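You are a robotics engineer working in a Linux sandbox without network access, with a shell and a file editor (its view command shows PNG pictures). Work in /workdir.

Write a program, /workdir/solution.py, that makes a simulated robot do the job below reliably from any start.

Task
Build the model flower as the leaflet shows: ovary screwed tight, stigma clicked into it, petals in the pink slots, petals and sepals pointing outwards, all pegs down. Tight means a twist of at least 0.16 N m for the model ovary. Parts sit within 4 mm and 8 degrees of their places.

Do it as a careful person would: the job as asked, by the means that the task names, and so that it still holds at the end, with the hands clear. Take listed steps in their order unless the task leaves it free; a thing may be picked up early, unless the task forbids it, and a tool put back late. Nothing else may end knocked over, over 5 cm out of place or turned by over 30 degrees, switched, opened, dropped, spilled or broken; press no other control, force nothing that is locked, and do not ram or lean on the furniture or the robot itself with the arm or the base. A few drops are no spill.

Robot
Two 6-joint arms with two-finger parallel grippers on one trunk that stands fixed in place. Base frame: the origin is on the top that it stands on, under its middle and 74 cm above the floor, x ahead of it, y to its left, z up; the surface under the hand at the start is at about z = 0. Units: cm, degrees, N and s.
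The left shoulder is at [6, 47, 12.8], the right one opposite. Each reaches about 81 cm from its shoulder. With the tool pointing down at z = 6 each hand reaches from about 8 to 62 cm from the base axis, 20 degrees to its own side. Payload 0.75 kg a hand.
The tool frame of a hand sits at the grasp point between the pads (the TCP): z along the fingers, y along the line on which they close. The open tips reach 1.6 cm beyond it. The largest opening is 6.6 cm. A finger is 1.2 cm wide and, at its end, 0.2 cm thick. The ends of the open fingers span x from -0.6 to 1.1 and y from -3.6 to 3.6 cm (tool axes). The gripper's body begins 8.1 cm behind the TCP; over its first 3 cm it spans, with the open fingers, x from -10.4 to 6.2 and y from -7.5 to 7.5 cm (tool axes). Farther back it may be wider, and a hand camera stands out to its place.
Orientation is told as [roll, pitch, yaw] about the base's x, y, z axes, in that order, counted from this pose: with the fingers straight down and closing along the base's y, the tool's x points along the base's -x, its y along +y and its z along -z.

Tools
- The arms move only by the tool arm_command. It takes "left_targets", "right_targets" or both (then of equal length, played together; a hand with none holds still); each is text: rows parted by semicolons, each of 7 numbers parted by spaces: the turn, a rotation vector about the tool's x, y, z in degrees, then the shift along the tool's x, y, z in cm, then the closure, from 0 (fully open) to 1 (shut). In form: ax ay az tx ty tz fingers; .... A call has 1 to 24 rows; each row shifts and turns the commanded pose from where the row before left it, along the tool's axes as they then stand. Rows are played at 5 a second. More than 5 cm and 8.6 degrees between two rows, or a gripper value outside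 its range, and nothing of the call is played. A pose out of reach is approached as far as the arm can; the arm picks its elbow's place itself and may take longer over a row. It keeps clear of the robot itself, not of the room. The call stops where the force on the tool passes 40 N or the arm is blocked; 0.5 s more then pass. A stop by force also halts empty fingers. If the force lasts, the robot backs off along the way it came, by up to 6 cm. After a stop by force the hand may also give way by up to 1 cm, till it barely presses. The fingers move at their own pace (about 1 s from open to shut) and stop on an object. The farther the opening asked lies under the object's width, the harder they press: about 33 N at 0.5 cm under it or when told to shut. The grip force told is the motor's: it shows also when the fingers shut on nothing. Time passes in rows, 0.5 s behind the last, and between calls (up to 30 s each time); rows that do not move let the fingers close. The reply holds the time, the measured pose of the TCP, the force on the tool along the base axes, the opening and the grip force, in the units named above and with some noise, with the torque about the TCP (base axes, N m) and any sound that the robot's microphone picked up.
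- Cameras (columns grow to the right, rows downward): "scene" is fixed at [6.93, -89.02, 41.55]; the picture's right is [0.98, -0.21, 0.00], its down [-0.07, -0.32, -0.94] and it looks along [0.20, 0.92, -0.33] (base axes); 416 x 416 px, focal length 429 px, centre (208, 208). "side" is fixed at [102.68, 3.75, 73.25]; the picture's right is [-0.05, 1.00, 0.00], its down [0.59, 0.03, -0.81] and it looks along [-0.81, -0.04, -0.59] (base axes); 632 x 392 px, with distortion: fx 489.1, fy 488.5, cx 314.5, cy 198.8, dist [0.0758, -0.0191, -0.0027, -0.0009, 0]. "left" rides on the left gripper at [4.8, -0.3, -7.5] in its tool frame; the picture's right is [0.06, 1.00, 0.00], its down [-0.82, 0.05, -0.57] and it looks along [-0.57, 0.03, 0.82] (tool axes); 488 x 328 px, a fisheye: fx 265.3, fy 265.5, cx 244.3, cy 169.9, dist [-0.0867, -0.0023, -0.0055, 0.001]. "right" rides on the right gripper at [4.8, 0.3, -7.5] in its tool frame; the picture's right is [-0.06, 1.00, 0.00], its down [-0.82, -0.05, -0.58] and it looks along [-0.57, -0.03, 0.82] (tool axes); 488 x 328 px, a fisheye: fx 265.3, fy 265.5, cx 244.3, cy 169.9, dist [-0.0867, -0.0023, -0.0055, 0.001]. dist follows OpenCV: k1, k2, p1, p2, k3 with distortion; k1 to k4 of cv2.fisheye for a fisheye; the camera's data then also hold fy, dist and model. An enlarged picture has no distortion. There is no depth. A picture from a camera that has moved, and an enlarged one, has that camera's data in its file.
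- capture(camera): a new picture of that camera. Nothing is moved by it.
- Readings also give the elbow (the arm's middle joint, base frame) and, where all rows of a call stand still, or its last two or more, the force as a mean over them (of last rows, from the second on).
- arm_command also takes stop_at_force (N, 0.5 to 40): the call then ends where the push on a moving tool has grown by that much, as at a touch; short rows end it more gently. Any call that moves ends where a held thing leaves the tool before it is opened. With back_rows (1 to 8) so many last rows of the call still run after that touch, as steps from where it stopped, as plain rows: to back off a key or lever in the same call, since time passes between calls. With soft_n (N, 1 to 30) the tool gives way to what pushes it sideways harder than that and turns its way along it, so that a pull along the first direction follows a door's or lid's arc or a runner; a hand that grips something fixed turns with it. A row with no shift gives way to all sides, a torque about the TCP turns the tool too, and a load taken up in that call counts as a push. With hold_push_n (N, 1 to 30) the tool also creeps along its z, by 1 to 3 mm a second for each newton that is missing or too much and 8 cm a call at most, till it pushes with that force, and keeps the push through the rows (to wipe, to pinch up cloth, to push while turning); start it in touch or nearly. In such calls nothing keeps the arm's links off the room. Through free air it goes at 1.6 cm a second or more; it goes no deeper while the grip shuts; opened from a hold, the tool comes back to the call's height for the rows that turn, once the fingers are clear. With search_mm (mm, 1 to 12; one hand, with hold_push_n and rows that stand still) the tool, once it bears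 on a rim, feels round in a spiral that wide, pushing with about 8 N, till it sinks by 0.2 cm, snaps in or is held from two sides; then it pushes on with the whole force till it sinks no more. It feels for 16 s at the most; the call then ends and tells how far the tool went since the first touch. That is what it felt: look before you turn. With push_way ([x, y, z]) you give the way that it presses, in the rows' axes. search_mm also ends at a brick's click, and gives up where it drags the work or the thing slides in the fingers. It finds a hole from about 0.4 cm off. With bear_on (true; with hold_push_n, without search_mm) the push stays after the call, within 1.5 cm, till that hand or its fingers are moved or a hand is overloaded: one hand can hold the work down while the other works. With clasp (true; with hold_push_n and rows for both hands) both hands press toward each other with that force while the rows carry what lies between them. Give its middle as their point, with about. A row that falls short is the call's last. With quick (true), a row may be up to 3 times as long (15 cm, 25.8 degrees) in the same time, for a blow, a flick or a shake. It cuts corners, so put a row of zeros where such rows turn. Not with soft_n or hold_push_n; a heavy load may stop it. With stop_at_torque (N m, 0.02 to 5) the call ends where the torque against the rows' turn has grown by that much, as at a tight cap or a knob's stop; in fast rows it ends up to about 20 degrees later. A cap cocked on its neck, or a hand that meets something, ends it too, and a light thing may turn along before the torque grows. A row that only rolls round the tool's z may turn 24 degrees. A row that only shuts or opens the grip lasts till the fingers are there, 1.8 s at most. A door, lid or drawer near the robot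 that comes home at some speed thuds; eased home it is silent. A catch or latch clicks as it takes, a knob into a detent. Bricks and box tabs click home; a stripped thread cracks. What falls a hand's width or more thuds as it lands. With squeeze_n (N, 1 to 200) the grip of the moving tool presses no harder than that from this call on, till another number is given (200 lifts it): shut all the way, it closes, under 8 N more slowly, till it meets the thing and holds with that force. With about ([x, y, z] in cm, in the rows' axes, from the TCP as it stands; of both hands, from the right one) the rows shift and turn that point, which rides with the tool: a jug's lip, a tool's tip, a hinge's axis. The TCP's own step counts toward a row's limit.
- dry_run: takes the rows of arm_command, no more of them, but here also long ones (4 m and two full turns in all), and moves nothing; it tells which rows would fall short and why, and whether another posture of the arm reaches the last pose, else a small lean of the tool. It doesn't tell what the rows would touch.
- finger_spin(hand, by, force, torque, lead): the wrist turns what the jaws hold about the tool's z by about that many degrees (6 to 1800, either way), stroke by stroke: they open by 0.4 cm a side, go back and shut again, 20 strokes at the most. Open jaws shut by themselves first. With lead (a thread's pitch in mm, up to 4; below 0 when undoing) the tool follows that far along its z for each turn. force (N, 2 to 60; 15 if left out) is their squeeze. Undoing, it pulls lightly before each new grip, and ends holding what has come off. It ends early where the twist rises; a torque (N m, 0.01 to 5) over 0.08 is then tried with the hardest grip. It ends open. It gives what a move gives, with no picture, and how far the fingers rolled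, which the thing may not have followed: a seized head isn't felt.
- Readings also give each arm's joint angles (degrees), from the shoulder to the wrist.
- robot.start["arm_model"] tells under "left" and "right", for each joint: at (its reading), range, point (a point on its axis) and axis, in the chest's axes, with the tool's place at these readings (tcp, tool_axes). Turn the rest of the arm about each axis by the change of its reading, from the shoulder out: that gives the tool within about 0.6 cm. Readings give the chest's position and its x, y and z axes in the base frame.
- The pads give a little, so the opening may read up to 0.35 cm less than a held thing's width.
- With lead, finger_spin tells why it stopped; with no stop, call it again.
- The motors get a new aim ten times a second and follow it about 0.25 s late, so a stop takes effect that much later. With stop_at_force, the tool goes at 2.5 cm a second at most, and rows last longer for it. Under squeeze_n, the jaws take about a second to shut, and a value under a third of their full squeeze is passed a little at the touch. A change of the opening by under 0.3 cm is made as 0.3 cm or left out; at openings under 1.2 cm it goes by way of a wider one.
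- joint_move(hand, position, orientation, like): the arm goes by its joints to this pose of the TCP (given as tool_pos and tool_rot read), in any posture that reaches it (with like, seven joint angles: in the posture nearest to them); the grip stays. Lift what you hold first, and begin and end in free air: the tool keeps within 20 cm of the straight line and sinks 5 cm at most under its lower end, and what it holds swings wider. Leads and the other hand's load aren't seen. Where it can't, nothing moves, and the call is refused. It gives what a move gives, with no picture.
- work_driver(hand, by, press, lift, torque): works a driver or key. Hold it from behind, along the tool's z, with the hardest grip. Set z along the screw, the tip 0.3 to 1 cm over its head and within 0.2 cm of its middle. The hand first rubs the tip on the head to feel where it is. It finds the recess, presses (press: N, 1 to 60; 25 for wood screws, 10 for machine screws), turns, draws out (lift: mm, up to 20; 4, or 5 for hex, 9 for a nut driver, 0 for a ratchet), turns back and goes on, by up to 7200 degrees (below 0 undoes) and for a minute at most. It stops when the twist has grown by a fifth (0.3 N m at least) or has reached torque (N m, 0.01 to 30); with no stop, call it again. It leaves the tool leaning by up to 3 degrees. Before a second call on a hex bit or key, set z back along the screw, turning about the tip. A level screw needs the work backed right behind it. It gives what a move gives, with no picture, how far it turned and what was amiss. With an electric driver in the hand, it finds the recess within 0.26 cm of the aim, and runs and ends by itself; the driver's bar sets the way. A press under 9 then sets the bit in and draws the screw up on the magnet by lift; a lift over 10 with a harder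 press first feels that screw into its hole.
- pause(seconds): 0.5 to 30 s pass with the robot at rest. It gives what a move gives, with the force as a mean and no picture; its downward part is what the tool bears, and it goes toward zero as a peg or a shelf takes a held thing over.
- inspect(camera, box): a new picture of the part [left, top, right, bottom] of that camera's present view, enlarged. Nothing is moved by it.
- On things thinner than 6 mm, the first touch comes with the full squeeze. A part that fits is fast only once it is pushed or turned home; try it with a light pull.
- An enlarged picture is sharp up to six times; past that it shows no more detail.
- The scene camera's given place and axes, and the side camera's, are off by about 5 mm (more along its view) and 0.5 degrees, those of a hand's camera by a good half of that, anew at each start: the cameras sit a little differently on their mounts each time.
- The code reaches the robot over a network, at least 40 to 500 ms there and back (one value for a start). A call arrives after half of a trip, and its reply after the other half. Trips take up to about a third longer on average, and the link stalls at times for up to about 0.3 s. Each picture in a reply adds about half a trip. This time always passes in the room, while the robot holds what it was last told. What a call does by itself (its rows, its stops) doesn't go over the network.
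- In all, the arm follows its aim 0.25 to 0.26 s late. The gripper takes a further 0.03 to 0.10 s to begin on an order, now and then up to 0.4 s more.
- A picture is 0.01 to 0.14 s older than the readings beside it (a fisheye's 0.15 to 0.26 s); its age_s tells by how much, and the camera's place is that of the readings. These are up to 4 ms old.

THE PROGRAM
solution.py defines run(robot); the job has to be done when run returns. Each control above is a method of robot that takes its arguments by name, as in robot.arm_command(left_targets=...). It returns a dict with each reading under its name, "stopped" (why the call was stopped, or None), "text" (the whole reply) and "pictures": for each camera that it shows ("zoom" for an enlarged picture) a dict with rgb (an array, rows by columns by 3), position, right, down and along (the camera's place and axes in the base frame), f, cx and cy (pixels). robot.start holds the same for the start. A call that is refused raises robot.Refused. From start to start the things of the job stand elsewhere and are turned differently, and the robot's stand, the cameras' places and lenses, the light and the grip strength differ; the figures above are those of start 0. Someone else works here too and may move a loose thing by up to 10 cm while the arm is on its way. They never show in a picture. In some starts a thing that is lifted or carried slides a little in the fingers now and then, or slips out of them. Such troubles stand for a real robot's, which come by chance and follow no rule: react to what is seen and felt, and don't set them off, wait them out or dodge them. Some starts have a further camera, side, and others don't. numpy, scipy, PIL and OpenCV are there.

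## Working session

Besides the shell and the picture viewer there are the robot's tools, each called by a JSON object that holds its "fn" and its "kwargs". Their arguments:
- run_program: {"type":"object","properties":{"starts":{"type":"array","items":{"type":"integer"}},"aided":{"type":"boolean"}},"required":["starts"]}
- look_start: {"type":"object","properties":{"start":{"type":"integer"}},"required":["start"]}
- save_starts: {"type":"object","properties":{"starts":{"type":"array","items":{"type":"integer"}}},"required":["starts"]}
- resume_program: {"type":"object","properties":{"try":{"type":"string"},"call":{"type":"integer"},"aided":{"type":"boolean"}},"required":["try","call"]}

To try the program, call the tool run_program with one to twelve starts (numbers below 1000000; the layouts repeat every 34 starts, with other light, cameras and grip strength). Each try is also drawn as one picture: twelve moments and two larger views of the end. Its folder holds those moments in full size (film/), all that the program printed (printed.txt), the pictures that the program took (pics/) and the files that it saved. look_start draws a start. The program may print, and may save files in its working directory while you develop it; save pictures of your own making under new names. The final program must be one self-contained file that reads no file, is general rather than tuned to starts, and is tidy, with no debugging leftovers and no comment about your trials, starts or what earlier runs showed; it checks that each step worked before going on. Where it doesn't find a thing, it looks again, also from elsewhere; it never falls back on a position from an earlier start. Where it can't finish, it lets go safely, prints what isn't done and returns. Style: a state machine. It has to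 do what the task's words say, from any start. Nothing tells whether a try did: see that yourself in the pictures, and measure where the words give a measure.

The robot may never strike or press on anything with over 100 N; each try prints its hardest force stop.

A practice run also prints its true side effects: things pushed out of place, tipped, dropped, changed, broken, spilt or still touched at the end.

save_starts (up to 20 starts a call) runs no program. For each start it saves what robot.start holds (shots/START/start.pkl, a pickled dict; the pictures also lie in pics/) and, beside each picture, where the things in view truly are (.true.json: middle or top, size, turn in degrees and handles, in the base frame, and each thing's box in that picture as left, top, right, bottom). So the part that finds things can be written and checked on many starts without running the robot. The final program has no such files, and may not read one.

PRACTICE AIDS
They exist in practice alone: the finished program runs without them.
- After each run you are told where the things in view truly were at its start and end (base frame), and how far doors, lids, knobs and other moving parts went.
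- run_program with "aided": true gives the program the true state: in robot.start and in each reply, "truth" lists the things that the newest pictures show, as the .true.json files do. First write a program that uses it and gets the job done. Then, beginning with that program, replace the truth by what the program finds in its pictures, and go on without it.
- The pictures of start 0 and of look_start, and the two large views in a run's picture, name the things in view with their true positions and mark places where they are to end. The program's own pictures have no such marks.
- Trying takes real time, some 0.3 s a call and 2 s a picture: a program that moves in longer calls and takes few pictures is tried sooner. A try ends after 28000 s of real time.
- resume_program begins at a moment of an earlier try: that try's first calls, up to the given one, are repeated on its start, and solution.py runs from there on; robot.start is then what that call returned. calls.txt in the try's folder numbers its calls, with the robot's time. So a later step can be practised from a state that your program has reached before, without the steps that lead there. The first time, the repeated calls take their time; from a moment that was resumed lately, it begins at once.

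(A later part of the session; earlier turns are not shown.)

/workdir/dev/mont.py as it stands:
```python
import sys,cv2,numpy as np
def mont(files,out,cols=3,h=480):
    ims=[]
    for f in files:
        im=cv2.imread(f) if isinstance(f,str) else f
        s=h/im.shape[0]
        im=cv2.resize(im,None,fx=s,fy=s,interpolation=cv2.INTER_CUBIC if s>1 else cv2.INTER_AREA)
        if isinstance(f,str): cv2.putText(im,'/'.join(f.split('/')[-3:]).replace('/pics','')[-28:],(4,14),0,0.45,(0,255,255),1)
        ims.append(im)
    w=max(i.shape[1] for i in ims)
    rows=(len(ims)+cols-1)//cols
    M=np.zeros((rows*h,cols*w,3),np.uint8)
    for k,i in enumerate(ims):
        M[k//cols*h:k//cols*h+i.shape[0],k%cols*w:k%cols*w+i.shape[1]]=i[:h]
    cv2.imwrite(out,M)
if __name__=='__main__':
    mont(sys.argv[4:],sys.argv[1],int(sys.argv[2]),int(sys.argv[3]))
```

{"fn": "run_program", "kwargs": {"starts": [5105,5108,5110,5112,5113,5115,5117,5119,5125,5128,5107,5104]}}

```text
start 5105: the program ran to its end; ended at 720 s after 525 calls; force stops 0; side effects: none; picture: runs/057_start5105/film.png
truly, at the start (base frame, cm): flower model stand middle [29.7, 0.1, 6.3], turned 29.0 degrees; model petal middle [24.8, 37.9, 2.8], turned -87.0 degrees; model sepal middle [26.7, -21.4, 2.0], turned -82.0 degrees; model stamen middle [42.0, -19.2, 4.8], turned -82.0 degrees; model petal middle [25.3, 29.3, 2.8], turned -87.0 degrees; model sepal middle [27.4, -26.3, 2.0], turned -82.0 degrees; model stamen middle [42.7, -24.1, 4.8], turned -82.0 degrees; model petal middle [25.8, 20.7, 2.8], turned -87.0 degrees; model sepal middle [28.1, -31.3, 2.0], turned -82.0 degrees; model stamen middle [43.4, -29.1, 4.8], turned -82.0 degrees; model petal middle [35.8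, 38.5, 2.8], turned -87.0 degrees; model sepal middle [12.0, -29.2, 0.9], turned -152.0 degrees; model stamen middle [44.1, -34.0, 4.8], turned -82.0 degrees; model petal middle [36.3, 29.9, 2.8], turned -87.0 degrees; model sepal middle [29.5, -41.2, 2.0], turned -82.0 degrees; model stamen middle [44.8, -39.0, 4.8], turned -82.0 degrees
truly, at the end (base frame, cm): flower model stand middle [29.7, 0.1, 6.3], turned 29.0 degrees; model petal middle [35.8, 6.7, 12.2], turned -43.0 degrees; model sepal middle [24.0, -5.9, 11.4], turned 137.0 degrees; model stamen middle [31.3, -2.7, 14.2], turned -22.0 degrees; model petal middle [37.8, -3.7, 12.2], turned -115.0 degrees; model sepal middle [22.2, 3.7, 11.4], turned 65.0 degrees; model stamen middle [32.9, 0.8, 14.2], turned -115.0 degrees; model petal middle [25.3, 7.9, 12.2], turned 29.0 degrees; model sepal middle [37.8, 1.7, 11.4], turned -79.0 degrees; model stamen middle [26.7, 1.6, 14.2], turned 120.0 degrees; model petal middle [20.9, -1.6, 12.2], turned 101.0 degrees; model sepal middle [30.7, 8.4, 11.4], turned -7.0 degrees; model stamen middle [27.4, -2.3, 14.2], turned 99.0 degrees; model petal middle [28.6, -8.7, 12.2], turned 173.0 degrees; model sepal middle [33.7, -7.1, 11.4], turned -151.0 degrees; model stamen middle [30.1, 3.4, 14.2], turned 108.0 degrees
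the flower is built

start 5108: the program ran to its end; ended at 913 s after 534 calls; force stops 0; side effects: none; picture: runs/057_start5108/film.png
truly, at the start (base frame, cm): flower model stand middle [33.8, -2.3, 6.3], turned -22.0 degrees; model petal middle [23.0, 41.7, 1.4], turned -55.0 degrees; model sepal middle [29.0, -20.9, 2.0], turned -93.0 degrees; model stamen middle [44.4, -21.7, 4.8], turned -93.0 degrees; model petal middle [27.2, 29.3, 2.8], turned -92.0 degrees; model sepal middle [28.7, -25.9, 2.0], turned -93.0 degrees; model stamen middle [44.1, -26.7, 4.8], turned -93.0 degrees; model petal middle [26.8, 20.7, 2.8], turned -92.0 degrees; model sepal middle [11.3, -29.8, 0.9], turned -47.0 degrees; model stamen middle [43.8, -31.7, 4.8], turned -93.0 degrees; model petal middle [38.5, 37.4, 2.8], turned -92.0 degrees; model sepal middle [28.2, -35.9, 2.0], turned -93.0 degrees; model stamen middle [43.6, -36.7, 4.8], turned -93.0 degrees; model petal middle [38.2, 28.8, 2.8], turned -92.0 degrees; model sepal middle [27.9, -40.9, 2.0], turned -93.0 degrees; model stamen middle [43.3, -41.7, 4.8], turned -93.0 degrees
truly, at the end (base frame, cm): flower model stand middle [33.8, -2.3, 6.3], turned -22.0 degrees; model petal middle [37.2, 6.0, 12.2], turned -22.0 degrees; model sepal middle [25.6, -1.7, 11.4], turned 86.0 degrees; model stamen middle [32.6, -5.4, 14.2], turned -102.0 degrees; model petal middle [27.0, 3.4, 12.2], turned 50.0 degrees; model sepal middle [40.9, 2.1, 11.4], turned -58.0 degrees; model stamen middle [33.0, 0.9, 14.2], turned 175.0 degrees; model petal middle [36.0, -11.0, 12.2], turned -166.0 degrees; model sepal middle [31.9, 5.7, 11.4], turned 14.0 degrees; model stamen middle [36.6, -0.6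, 14.2], turned -123.0 degrees; model petal middle [42.7, -3.0, 12.2], turned -94.0 degrees; model sepal middle [30.7, -10.0, 11.4], turned 158.0 degrees; model stamen middle [30.6, -2.1, 14.2], turned -53.0 degrees; model petal middle [26.3, -7.1, 12.2], turned 122.0 degrees; model sepal middle [40.2, -7.6, 11.4], turned -130.0 degrees; model stamen middle [36.4, -4.5, 14.2], turned -133.0 degrees
the flower is built

start 5110: the program ran to its end; ended at 783 s after 533 calls; force stops 0; side effects: none; picture: runs/057_start5110/film.png
truly, at the start (base frame, cm): flower model stand middle [27.4, 0.6, 6.3], turned -65.0 degrees; model petal middle [29.9, 36.0, 2.8], turned -95.0 degrees; model sepal middle [29.9, -21.1, 2.0], turned -96.0 degrees; model stamen middle [45.2, -22.7, 4.8], turned -96.0 degrees; model petal middle [29.2, 27.4, 2.8], turned -95.0 degrees; model sepal middle [29.4, -26.1, 2.0], turned -96.0 degrees; model stamen middle [44.7, -27.6, 4.8], turned -96.0 degrees; model petal middle [28.5, 18.9, 2.8], turned -95.0 degrees; model sepal middle [18.6, -32.3, 0.9], turned -165.0 degrees; model stamen middle [44.2, -32.6, 4.8], turned -96.0 degrees; model petal middle [45.3, 38.9, 1.4], turned -172.0 degrees; model sepal middle [28.3, -36.0, 2.0], turned -96.0 degrees; model stamen middle [43.7, -37.6, 4.8], turned -96.0 degrees; model petal middle [40.2, 26.5, 2.8], turned -95.0 degrees; model sepal middle [27.8, -41.0, 2.0], turned -96.0 degrees; model stamen middle [43.2, -42.6, 4.8], turned -96.0 degrees
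truly, at the end (base frame, cm): flower model stand middle [27.4, 0.6, 6.3], turned -65.0 degrees; model petal middle [35.5, 4.4, 12.2], turned -65.0 degrees; model sepal middle [28.4, -7.6, 11.4], turned -173.0 degrees; model stamen middle [27.8, -2.6, 14.2], turned 77.0 degrees; model petal middle [26.3, 9.5, 12.2], turned 7.0 degrees; model sepal middle [21.7, 6.7, 11.4], turned 43.0 degrees; model stamen middle [24.4, -0.8, 14.2], turned 33.0 degrees; model petal middle [18.6, 2.3, 12.2], turned 79.0 degrees; model sepal middle [31.4, 7.9, 11.4], turned -29.0 degrees; model stamen middle [29.0, 3.5, 14.2], turned -155.0 degrees; model petal middle [33.5, -5.9, 12.2], turned -137.0 degrees; model sepal middle [19.9, -2.9, 11.4], turned 115.0 degrees; model stamen middle [30.6, 0.0, 14.2], turned -47.0 degrees; model petal middle [23.1, -7.2, 12.2], turned 151.0 degrees; model sepal middle [35.5, -0.9, 11.4], turned -101.0 degrees; model stamen middle [25.1, 3.0, 14.2], turned 37.0 degrees
interrupted: Stopped('stopped in row 6 (left hand): the held thing left the tool; the commanded pose is now the measured one')
lost a petal
the flower is built

start 5112: the program ran to its end; ended at 754 s after 501 calls; force stops 0; side effects: none; picture: runs/057_start5112/film.png
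truly, at the start (base frame, cm): flower model stand middle [28.0, -0.7, 6.3], turned -24.0 degrees; model petal middle [25.8, 34.4, 2.8], turned -84.0 degrees; model sepal middle [26.8, -21.2, 2.0], turned -92.0 degrees; model stamen middle [42.2, -21.8, 4.8], turned -92.0 degrees; model petal middle [26.7, 25.8, 2.8], turned -84.0 degrees; model sepal middle [26.6, -26.2, 2.0], turned -92.0 degrees; model stamen middle [42.0, -26.8, 4.8], turned -92.0 degrees; model petal middle [27.6, 17.3, 2.8], turned -84.0 degrees; model sepal middle [15.3, -29.8, 0.9], turned -151.0 degrees; model stamen middle [41.8, -31.8, 4.8], turned -92.0 degrees; model petal middle [36.8, 41.9, 0.5], turned 83.0 degrees; model sepal middle [26.3, -36.2, 2.0], turned -92.0 degrees; model stamen middle [41.7, -36.8, 4.8], turned -92.0 degrees; model petal middle [37.6, 27.0, 2.8], turned -84.0 degrees; model sepal middle [26.1, -41.2, 2.0], turned -92.0 degrees; model stamen middle [41.5, -41.8, 4.8], turned -92.0 degrees
truly, at the end (base frame, cm): flower model stand middle [28.1, -0.7, 6.3], turned -24.0 degrees; model petal middle [20.4, -5.1, 12.2], turned 120.0 degrees; model sepal middle [26.5, 7.4, 11.4], turned 12.0 degrees; model stamen middle [27.4, 2.5, 14.2], turned -126.0 degrees; model petal middle [31.8, 7.4, 12.2], turned -24.0 degrees; model sepal middle [24.7, -8.2, 11.4], turned 156.0 degrees; model stamen middle [30.5, -2.9, 14.2], turned 151.0 degrees; model petal middle [37.0, -1.7, 12.2], turned -96.0 degrees; model sepal middle [35.3, 3.4, 11.4], turned -61.0 degrees; model stamen middle [31.0, 0.9, 14.2], turned 87.0 degrees; model petal middle [29.9, -9.5, 12.2], turned -169.0 degrees; model sepal middle [34.2, -6.3, 11.4], turned -133.0 degrees; model stamen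 middle [24.9, -0.3, 14.2], turned 171.0 degrees; model petal middle [21.5, 5.3, 12.2], turned 47.0 degrees; model sepal middle [19.9, 0.3, 11.4], turned 84.0 degrees; model stamen middle [26.7, -3.7, 14.2], turned 123.0 degrees
the flower is built

start 5113: the program ran to its end; ended at 707 s after 494 calls; force stops 0; side effects: none; picture: runs/057_start5113/film.png
truly, at the start (base frame, cm): flower model stand middle [28.1, 1.9, 6.3], turned -150.0 degrees; model petal middle [22.2, 45.8, 1.4], turned -150.0 degrees; model sepal middle [21.1, -16.5, 2.0], turned -90.0 degrees; model stamen middle [36.5, -16.5, 4.8], turned -90.0 degrees; model petal middle [24.2, 32.7, 2.8], turned -90.0 degrees; model sepal middle [21.1, -21.5, 2.0], turned -90.0 degrees; model stamen middle [36.5, -21.5, 4.8], turned -90.0 degrees; model petal middle [24.2, 24.1, 2.8], turned -90.0 degrees; model sepal middle [4.4, -21.6, 0.9], turned 0.0 degrees; model stamen middle [36.5, -26.5, 4.8], turned -90.0 degrees; model petal middle [35.2, 41.3, 2.8], turned -90.0 degrees; model sepal middle [21.1, -31.5, 2.0], turned -90.0 degrees; model stamen middle [36.5, -31.5, 4.8], turned -90.0 degrees; model petal middle [35.2, 32.7, 2.8], turned -90.0 degrees; model sepal middle [21.1, -36.5, 2.0], turned -90.0 degrees; model stamen middle [36.5, -36.5, 4.8], turned -90.0 degrees
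truly, at the end (base frame, cm): flower model stand middle [28.1, 1.9, 6.3], turned -150.0 degrees; model petal middle [22.1, -4.7, 12.2], turned 138.0 degrees; model sepal middle [24.0, 9.1, 11.4], turned 30.0 degrees; model stamen middle [27.7, -1.3, 14.2], turned 99.0 degrees; model petal middle [19.9, 5.6, 12.2], turned 66.0 degrees; model sepal middle [20.0, 0.2, 11.4], turned 102.0 degrees; model stamen middle [31.1, 0.6, 14.2], turned -143.0 degrees; model petal middle [36.8, 3.8, 12.2], turned -78.0 degrees; model sepal middle [33.6, 8.1, 11.4], turned -42.0 degrees; model stamen middle [26.4, 4.8, 14.2], turned -90.0 degrees; model petal middle [29.1, 10.8, 12.2], turned -6.0 degrees; model sepal middle [35.7, -1.5, 11.4], turned -114.0 degrees; model stamen middle [24.8, 1.3, 14.2], turned 73.0 degrees; model petal middle [32.5, -5.8, 12.2], turned -150.0 degrees; model sepal middle [27.2, -6.3, 11.4], turned 174.0 degrees; model stamen middle [30.3, 4.3, 14.2], turned 90.0 degrees
the flower is built

start 5115: the program ran to its end; ended at 893 s after 545 calls; force stops 0; side effects: none; picture: runs/057_start5115/film.png
truly, at the start (base frame, cm): flower model stand middle [27.6, -3.3, 6.3], turned 85.0 degrees; model petal middle [21.3, 37.9, 1.4], turned -91.0 degrees; model sepal middle [27.5, -21.1, 2.0], turned -93.0 degrees; model stamen middle [42.9, -21.9, 4.8], turned -93.0 degrees; model petal middle [27.4, 29.8, 2.8], turned -88.0 degrees; model sepal middle [27.2, -26.1, 2.0], turned -93.0 degrees; model stamen middle [42.6, -26.9, 4.8], turned -93.0 degrees; model petal middle [27.3, 18.2, 1.4], turned 26.0 degrees; model sepal middle [27.0, -31.1, 2.0], turned -93.0 degrees; model stamen middle [42.4, -31.9, 4.8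], turned -93.0 degrees; model petal middle [38.1, 38.7, 2.8], turned -88.0 degrees; model sepal middle [26.7, -36.1, 2.0], turned -93.0 degrees; model stamen middle [42.1, -36.9, 4.8], turned -93.0 degrees; model petal middle [38.4, 30.2, 2.8], turned -88.0 degrees; model sepal middle [26.5, -41.1, 2.0], turned -93.0 degrees; model stamen middle [41.9, -41.9, 4.8], turned -93.0 degrees
truly, at the end (base frame, cm): flower model stand middle [27.6, -3.3, 6.3], turned 85.0 degrees; model petal middle [35.3, 1.3, 12.2], turned -59.0 degrees; model sepal middle [29.5, -11.4, 11.4], turned -167.0 degrees; model stamen middle [28.9, -0.2, 14.2], turned -115.0 degrees; model petal middle [18.7, -2.5, 12.2], turned 85.0 degrees; model sepal middle [30.8, 4.4, 11.4], turned -23.0 degrees; model stamen middle [30.9, -3.5, 14.2], turned -53.0 degrees; model petal middle [25.6, 5.4, 12.2], turned 13.0 degrees; model sepal middle [21.4, 2.2, 11.4], turned 49.0 degrees; model stamen middle [28.4, -6.5, 14.2], turned -16.0 degrees; model petal middle [34.3, -9.1, 12.2], turned -131.0 degrees; model sepal middle [20.5, -7.5, 11.4], turned 121.0 degrees; model stamen middle [24.8, -5.0, 14.2], turned 88.0 degrees; model petal middle [24.2, -11.5, 12.2], turned 157.0 degrees; model sepal middle [35.9, -4.0, 11.4], turned -95.0 degrees; model stamen middle [25.1, -1.1, 14.2], turned 1.0 degrees
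interrupted: Stopped('stopped in row 5 (right hand): the held thing left the tool; the commanded pose is now the measured one')
lost a sepal
the flower is built

start 5117: the program ran to its end; ended at 807 s after 540 calls; force stops 0; side effects: none; picture: runs/057_start5117/film.png
truly, at the start (base frame, cm): flower model stand middle [32.2, 0.7, 6.3], turned 49.0 degrees; model petal middle [22.8, 40.6, 1.4], turned -132.0 degrees; model sepal middle [26.1, -21.5, 2.0], turned -90.0 degrees; model stamen middle [41.5, -21.5, 4.8], turned -90.0 degrees; model petal middle [28.3, 28.9, 2.8], turned -86.0 degrees; model sepal middle [26.1, -26.5, 2.0], turned -90.0 degrees; model stamen middle [41.5, -26.5, 4.8], turned -90.0 degrees; model petal middle [28.9, 20.3, 2.8], turned -86.0 degrees; model sepal middle [11.7, -29.6, 0.9], turned 160.0 degrees; model stamen middle [41.5, -31.5, 4.8], turned -90.0 degrees; model petal middle [38.6, 38.3, 2.8], turned -86.0 degrees; model sepal middle [26.1, -36.5, 2.0], turned -90.0 degrees; model stamen middle [41.5, -36.5, 4.8], turned -90.0 degrees; model petal middle [39.3, 29.7, 2.8], turned -86.0 degrees; model sepal middle [26.1, -41.5, 2.0], turned -90.0 degrees; model stamen middle [41.5, -41.5, 4.8], turned -90.0 degrees
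truly, at the end (base frame, cm): flower model stand middle [32.2, 0.7, 6.3], turned 49.0 degrees; model petal middle [35.7, 9.0, 12.2], turned -23.0 degrees; model sepal middle [39.3, 5.0, 11.4], turned -59.0 degrees; model stamen middle [30.9, -2.3, 14.2], turned 39.0 degrees; model petal middle [25.5, 6.6, 12.2], turned 49.0 degrees; model sepal middle [29.0, -6.9, 11.4], turned 157.0 degrees; model stamen middle [28.9, 1.0, 14.2], turned -3.0 degrees; model petal middle [41.1, -0.1, 12.2], turned -95.0 degrees; model sepal middle [30.3, 8.8, 11.4], turned 13.0 degrees; model stamen middle [34.7, -1.4, 14.2], turned 141.0 degrees; model petal middle [24.6, -3.9, 12.2], turned 121.0 degrees; model sepal middle [24.0, 1.5, 11.4], turned 85.0 degrees; model stamen middle [31.5, 4.0, 14.2], turned 110.0 degrees; model petal middle [34.3, -8.0, 12.2], turned -167.0 degrees; model sepal middle [38.5, -4.7, 11.4], turned -131.0 degrees; model stamen middle [35.1, 2.4, 14.2], turned 62.0 degrees
the flower is built

start 5119: the program ran to its end; ended at 824 s after 548 calls; force stops 0; side effects: none; picture: runs/057_start5119/film.png
truly, at the start (base frame, cm): flower model stand middle [33.0, 0.8, 6.3], turned -150.0 degrees; model petal middle [24.4, 43.3, 2.8], turned -93.0 degrees; model sepal middle [22.8, -14.2, 2.0], turned 149.0 degrees; model stamen middle [36.5, -16.5, 4.8], turned -90.0 degrees; model petal middle [20.4, 35.0, 1.4], turned -90.0 degrees; model sepal middle [21.1, -21.5, 2.0], turned -90.0 degrees; model stamen middle [36.5, -21.5, 4.8], turned -90.0 degrees; model petal middle [23.4, 26.1, 2.8], turned -93.0 degrees; model sepal middle [8.7, -34.8, 0.9], turned 88.0 degrees; model stamen middle [36.5, -26.5, 4.8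], turned -90.0 degrees; model petal middle [38.9, 43.8, 1.4], turned 74.0 degrees; model sepal middle [16.4, -27.2, 1.8], turned -88.0 degrees; model stamen middle [36.5, -31.5, 4.8], turned -90.0 degrees; model petal middle [34.9, 34.0, 2.8], turned -93.0 degrees; model sepal middle [21.1, -36.5, 2.0], turned -90.0 degrees; model stamen middle [36.5, -36.5, 4.8], turned -90.0 degrees
truly, at the end (base frame, cm): flower model stand middle [33.0, 0.8, 6.3], turned -150.0 degrees; model petal middle [34.1, 9.6, 12.2], turned -6.0 degrees; model sepal middle [38.6, 6.9, 11.4], turned -42.0 degrees; model stamen middle [32.7, -2.5, 14.2], turned -172.0 degrees; model petal middle [24.9, 4.4, 12.2], turned 66.0 degrees; model sepal middle [28.9, 8.0, 11.4], turned 30.0 degrees; model stamen middle [29.8, 0.1, 14.2], turned 10.0 degrees; model petal middle [37.5, -7.0, 12.2], turned -150.0 degrees; model sepal middle [40.6, -2.7, 11.4], turned -114.0 degrees; model stamen middle [31.4, 3.6, 14.2], turned 180.0 degrees; model petal middle [41.8, 2.5, 12.2], turned -78.0 degrees; model sepal middle [24.9, -0.9, 11.4], turned 102.0 degrees; model stamen middle [36.1, -0.6, 14.2], turned 125.0 degrees; model petal middle [27.0, -5.8, 12.2], turned 138.0 degrees; model sepal middle [32.1, -7.5, 11.4], turned 174.0 degrees; model stamen middle [35.3, 3.2, 14.2], turned 168.0 degrees
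the flower is built

start 5125: the program ran to its end; ended at 837 s after 546 calls; force stops 0; side effects: none; picture: runs/057_start5125/film.png
truly, at the start (base frame, cm): flower model stand middle [33.4, 4.9, 6.3], turned -1.0 degrees; model petal middle [24.6, 40.1, 2.8], turned -83.0 degrees; model sepal middle [26.7, -17.8, 2.0], turned -85.0 degrees; model stamen middle [42.0, -16.5, 4.8], turned -85.0 degrees; model petal middle [25.7, 31.5, 2.8], turned -83.0 degrees; model sepal middle [36.7, -13.9, 1.8], turned 152.0 degrees; model stamen middle [42.4, -21.5, 4.8], turned -85.0 degrees; model petal middle [28.1, 20.7, 1.4], turned -28.0 degrees; model sepal middle [20.1, -26.0, 1.6], turned -49.0 degrees; model stamen middle [42.8, -26.5, 4.8], turned -85.0 degrees; model petal middle [35.5, 41.4, 2.8], turned -83.0 degrees; model sepal middle [11.9, -26.2, 0.9], turned -113.0 degrees; model stamen middle [43.2, -31.5, 4.8], turned -85.0 degrees; model petal middle [36.6, 32.9, 2.8], turned -83.0 degrees; model sepal middle [28.3, -37.7, 2.0], turned -85.0 degrees; model stamen middle [43.7, -36.5, 4.8], turned -85.0 degrees
truly, at the end (base frame, cm): flower model stand middle [33.4, 4.9, 6.3], turned -1.0 degrees; model petal middle [33.7, 13.8, 12.2], turned -1.0 degrees; model sepal middle [38.4, 11.5, 11.4], turned -37.0 degrees; model stamen middle [33.4, 1.6, 14.2], turned 140.0 degrees; model petal middle [28.0, -2.2, 12.2], turned 143.0 degrees; model sepal middle [25.5, 2.5, 11.4], turned 107.0 degrees; model stamen middle [30.3, 3.9, 14.2], turned 54.0 degrees; model petal middle [42.0, 7.4, 12.2], turned -73.0 degrees; model sepal middle [41.2, 2.1, 11.4], turned -109.0 degrees; model stamen middle [36.6, 3.8, 14.2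], turned -15.0 degrees; model petal middle [38.5, -2.5, 12.2], turned -145.0 degrees; model sepal middle [33.2, -3.4, 11.4], turned 179.0 degrees; model stamen middle [35.4, 7.5, 14.2], turned 87.0 degrees; model petal middle [25.0, 7.8, 12.2], turned 71.0 degrees; model sepal middle [28.7, 11.7, 11.4], turned 35.0 degrees; model stamen middle [31.5, 7.6, 14.2], turned 177.0 degrees
the flower is built

start 5128: the program ran to its end; ended at 757 s after 542 calls; force stops 0; side effects: none; picture: runs/057_start5128/film.png
truly, at the start (base frame, cm): flower model stand middle [30.3, 0.2, 6.3], turned 104.0 degrees; model petal middle [23.3, 37.6, 2.8], turned -89.0 degrees; model sepal middle [32.5, -14.4, 1.2], turned -90.0 degrees; model stamen middle [43.8, -22.8, 4.8], turned -97.0 degrees; model petal middle [23.5, 29.0, 2.8], turned -89.0 degrees; model sepal middle [25.5, -17.9, 1.9], turned -73.0 degrees; model stamen middle [43.2, -27.8, 4.8], turned -97.0 degrees; model petal middle [23.8, 20.4, 2.8], turned -89.0 degrees; model sepal middle [27.3, -31.0, 2.0], turned -97.0 degrees; model stamen middle [42.6, -32.8, 4.8], turned -97.0 degrees; model petal middle [38.7, 40.8, 1.4], turned -157.0 degrees; model sepal middle [12.4, -26.7, 0.9], turned 47.0 degrees; model stamen middle [42.1, -37.7, 4.8], turned -97.0 degrees; model petal middle [39.8, 25.7, 1.4], turned 116.0 degrees; model sepal middle [35.2, -43.7, 1.9], turned 1.0 degrees; model stamen middle [41.5, -42.7, 4.8], turned -97.0 degrees
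truly, at the end (base frame, cm): flower model stand middle [30.3, 0.2, 6.3], turned 104.0 degrees; model petal middle [36.0, 7.0, 12.2], turned -40.0 degrees; model sepal middle [30.8, 8.4, 11.4], turned -4.0 degrees; model stamen middle [28.2, -2.4, 14.2], turned 164.0 degrees; model petal middle [25.5, 7.7, 12.2], turned 32.0 degrees; model sepal middle [22.6, 3.3, 11.4], turned 68.0 degrees; model stamen middle [33.5, 1.0, 14.2], turned -143.0 degrees; model petal middle [21.6, -2.1, 12.2], turned 104.0 degrees; model sepal middle [25.0, -6.2, 11.4], turned 140.0 degrees; model stamen middle [32.0, -2.6, 14.2], turned 115.0 degrees; model petal middle [29.7, -8.7, 12.2], turned 176.0 degrees; model sepal middle [38.3, 2.2, 11.4], turned -76.0 degrees; model stamen middle [30.5, 3.5, 14.2], turned 79.0 degrees; model petal middle [38.6, -3.1, 12.2], turned -112.0 degrees; model sepal middle [34.7, -6.8, 11.4], turned -148.0 degrees; model stamen middle [27.2, 1.4, 14.2], turned 45.0 degrees
the flower is built

start 5107: the program ran to its end; ended at 909 s after 556 calls; force stops 0; side effects: none; picture: runs/057_start5107/film.png
truly, at the start (base frame, cm): flower model stand middle [27.5, -2.7, 6.3], turned 64.0 degrees; model petal middle [25.0, 32.5, 2.8], turned -70.0 degrees; model sepal middle [26.1, -21.5, 2.0], turned -90.0 degrees; model stamen middle [41.5, -21.5, 4.8], turned -90.0 degrees; model petal middle [27.9, 24.4, 2.8], turned -70.0 degrees; model sepal middle [26.1, -26.5, 2.0], turned -90.0 degrees; model stamen middle [41.5, -26.5, 4.8], turned -90.0 degrees; model petal middle [30.8, 16.3, 2.8], turned -70.0 degrees; model sepal middle [16.4, -28.5, 0.9], turned 7.0 degrees; model stamen middle [41.5, -31.5, 4.8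], turned -90.0 degrees; model petal middle [35.4, 36.2, 2.8], turned -70.0 degrees; model sepal middle [21.1, -37.7, 1.8], turned -45.0 degrees; model stamen middle [41.5, -36.5, 4.8], turned -90.0 degrees; model petal middle [38.3, 28.1, 2.8], turned -70.0 degrees; model sepal middle [33.4, -43.4, 1.9], turned -27.0 degrees; model stamen middle [41.5, -41.5, 4.8], turned -90.0 degrees
truly, at the end (base frame, cm): flower model stand middle [27.5, -2.7, 6.3], turned 64.0 degrees; model petal middle [19.4, 1.2, 12.2], turned 64.0 degrees; model sepal middle [23.6, 4.7, 11.4], turned 28.0 degrees; model stamen middle [24.2, -3.2, 14.2], turned -126.0 degrees; model petal middle [21.2, -9.1, 12.2], turned 136.0 degrees; model sepal middle [34.9, -6.3, 11.4], turned -116.0 degrees; model stamen middle [30.4, -4.2, 14.2], turned -146.0 degrees; model petal middle [28.8, 6.1, 12.2], turned -8.0 degrees; model sepal middle [33.3, 3.2, 11.4], turned -44.0 degrees; model stamen middle [27.0, -6.0, 14.2], turned -82.0 degrees; model petal middle [31.6, -10.6, 12.2], turned -152.0 degrees; model sepal middle [26.3, -10.9, 11.4], turned 172.0 degrees; model stamen middle [29.8, -0.4, 14.2], turned -29.0 degrees; model petal middle [36.3, -1.2, 12.2], turned -80.0 degrees; model sepal middle [19.3, -4.1, 11.4], turned 100.0 degrees; model stamen middle [25.9, 0.2, 14.2], turned 123.0 degrees
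interrupted: Stopped('stopped in row 5 (right hand): the held thing left the tool; the commanded pose is now the measured one')
lost a stamen
the flower is built

start 5104: the program ran to its end; ended at 769 s after 495 calls; force stops 0; side effects: none; picture: runs/057_start5104/film.png
truly, at the start (base frame, cm): flower model stand middle [32.1, -1.8, 6.3], turned -165.0 degrees; model petal middle [21.2, 31.9, 1.4], turned -87.0 degrees; model sepal middle [26.0, -19.8, 2.0], turned -89.0 degrees; model stamen middle [41.5, -19.5, 4.8], turned -89.0 degrees; model petal middle [28.1, 23.9, 2.8], turned -81.0 degrees; model sepal middle [26.1, -24.8, 2.0], turned -89.0 degrees; model stamen middle [41.5, -24.5, 4.8], turned -89.0 degrees; model petal middle [29.4, 15.4, 2.8], turned -81.0 degrees; model sepal middle [12.7, -25.8, 0.9], turned -21.0 degrees; model stamen middle [41.6, -29.5, 4.8], turned -89.0 degrees; model petal middle [37.6, 34.0, 2.8], turned -81.0 degrees; model sepal middle [26.3, -34.8, 2.0], turned -89.0 degrees; model stamen middle [41.7, -34.5, 4.8], turned -89.0 degrees; model petal middle [38.9, 25.6, 2.8], turned -81.0 degrees; model sepal middle [22.9, -41.4, 1.9], turned -111.0 degrees; model stamen middle [41.8, -39.5, 4.8], turned -89.0 degrees
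truly, at the end (base frame, cm): flower model stand middle [32.1, -1.8, 6.3], turned -165.0 degrees; model petal middle [41.0, -2.3, 12.2], turned -93.0 degrees; model sepal middle [23.8, -1.3, 11.4], turned 87.0 degrees; model stamen middle [28.8, -1.6, 14.2], turned -92.0 degrees; model petal middle [35.4, 6.5, 12.2], turned -21.0 degrees; model sepal middle [38.5, -7.0, 11.4], turned -129.0 degrees; model stamen middle [34.7, -3.9, 14.2], turned 127.0 degrees; model petal middle [34.4, -10.4, 12.2], turned -165.0 degrees; model sepal middle [39.1, 2.7, 11.4], turned -57.0 degrees; model stamen middle [31.3, 1.4, 14.2], turned -74.0 degrees; model petal middle [24.6, -6.6, 12.2], turned 123.0 degrees; model sepal middle [30.0, 6.2, 11.4], turned 15.0 degrees; model stamen middle [34.9, 0.0, 14.2], turned 94.0 degrees; model petal middle [25.2, 3.8, 12.2], turned 51.0 degrees; model sepal middle [29.1, -9.5, 11.4], turned 159.0 degrees; model stamen middle [30.9, -4.9, 14.2], turned 145.0 degrees
the flower is built
```

```bash
cd /workdir; F=""; for s in 5105 5108 5110 5112 5113 5115 5117 5119 5125 5128 5107 5104; do F="$F $(ls runs/057_start$s/pics/*zoom.png | tail -3 | head -1)"; done; python3 dev/mont.py view/end057.png 4 400 $F; cmp solution.py /tmp/final_056.py && cmp solution.py runs/057_start5104/solution.py && echo same; grep -h "" runs/05[67]_*/printed.txt | sort | uniq -c
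```

```text
same
      3 interrupted: Stopped('stopped in row 5 (right hand): the held thing left the tool; the commanded pose is now the measured one')
      1 interrupted: Stopped('stopped in row 6 (left hand): the held thing left the tool; the commanded pose is now the measured one')
      1 lost a petal
      2 lost a sepal
      1 lost a stamen
     24 the flower is built
```

View /workdir/view/end057.png

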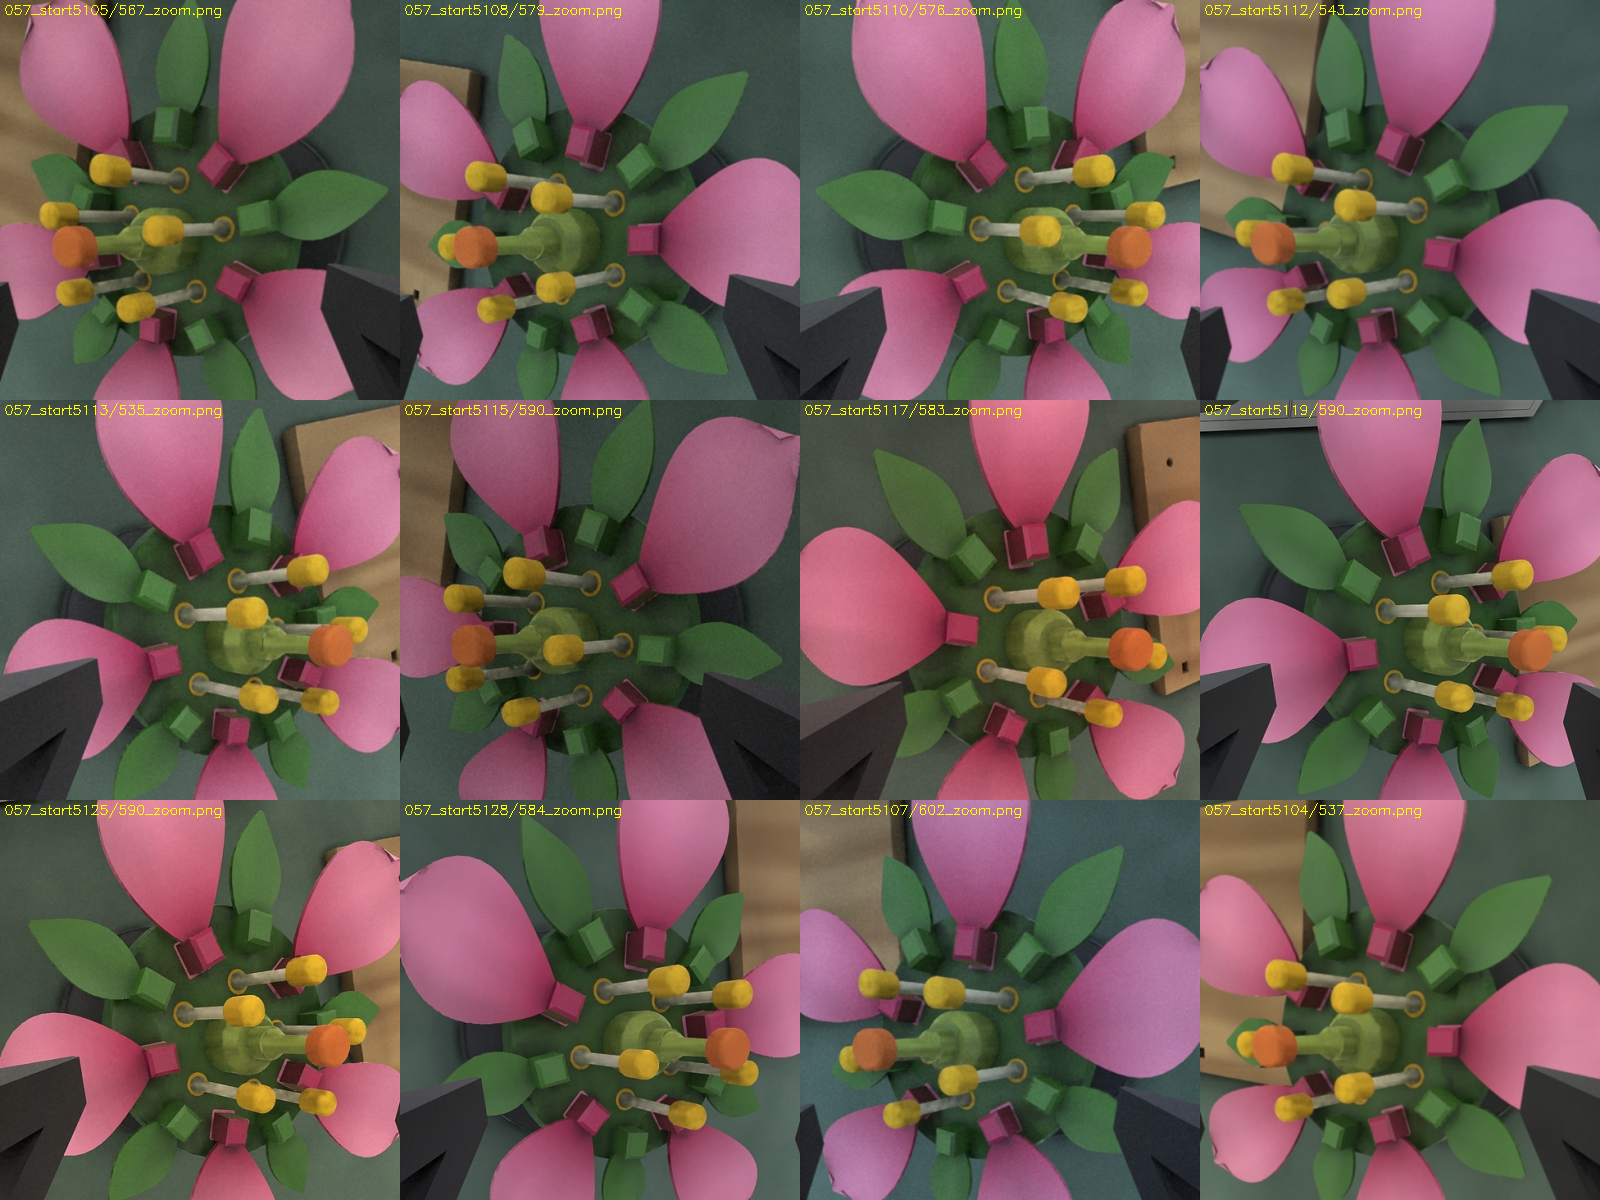

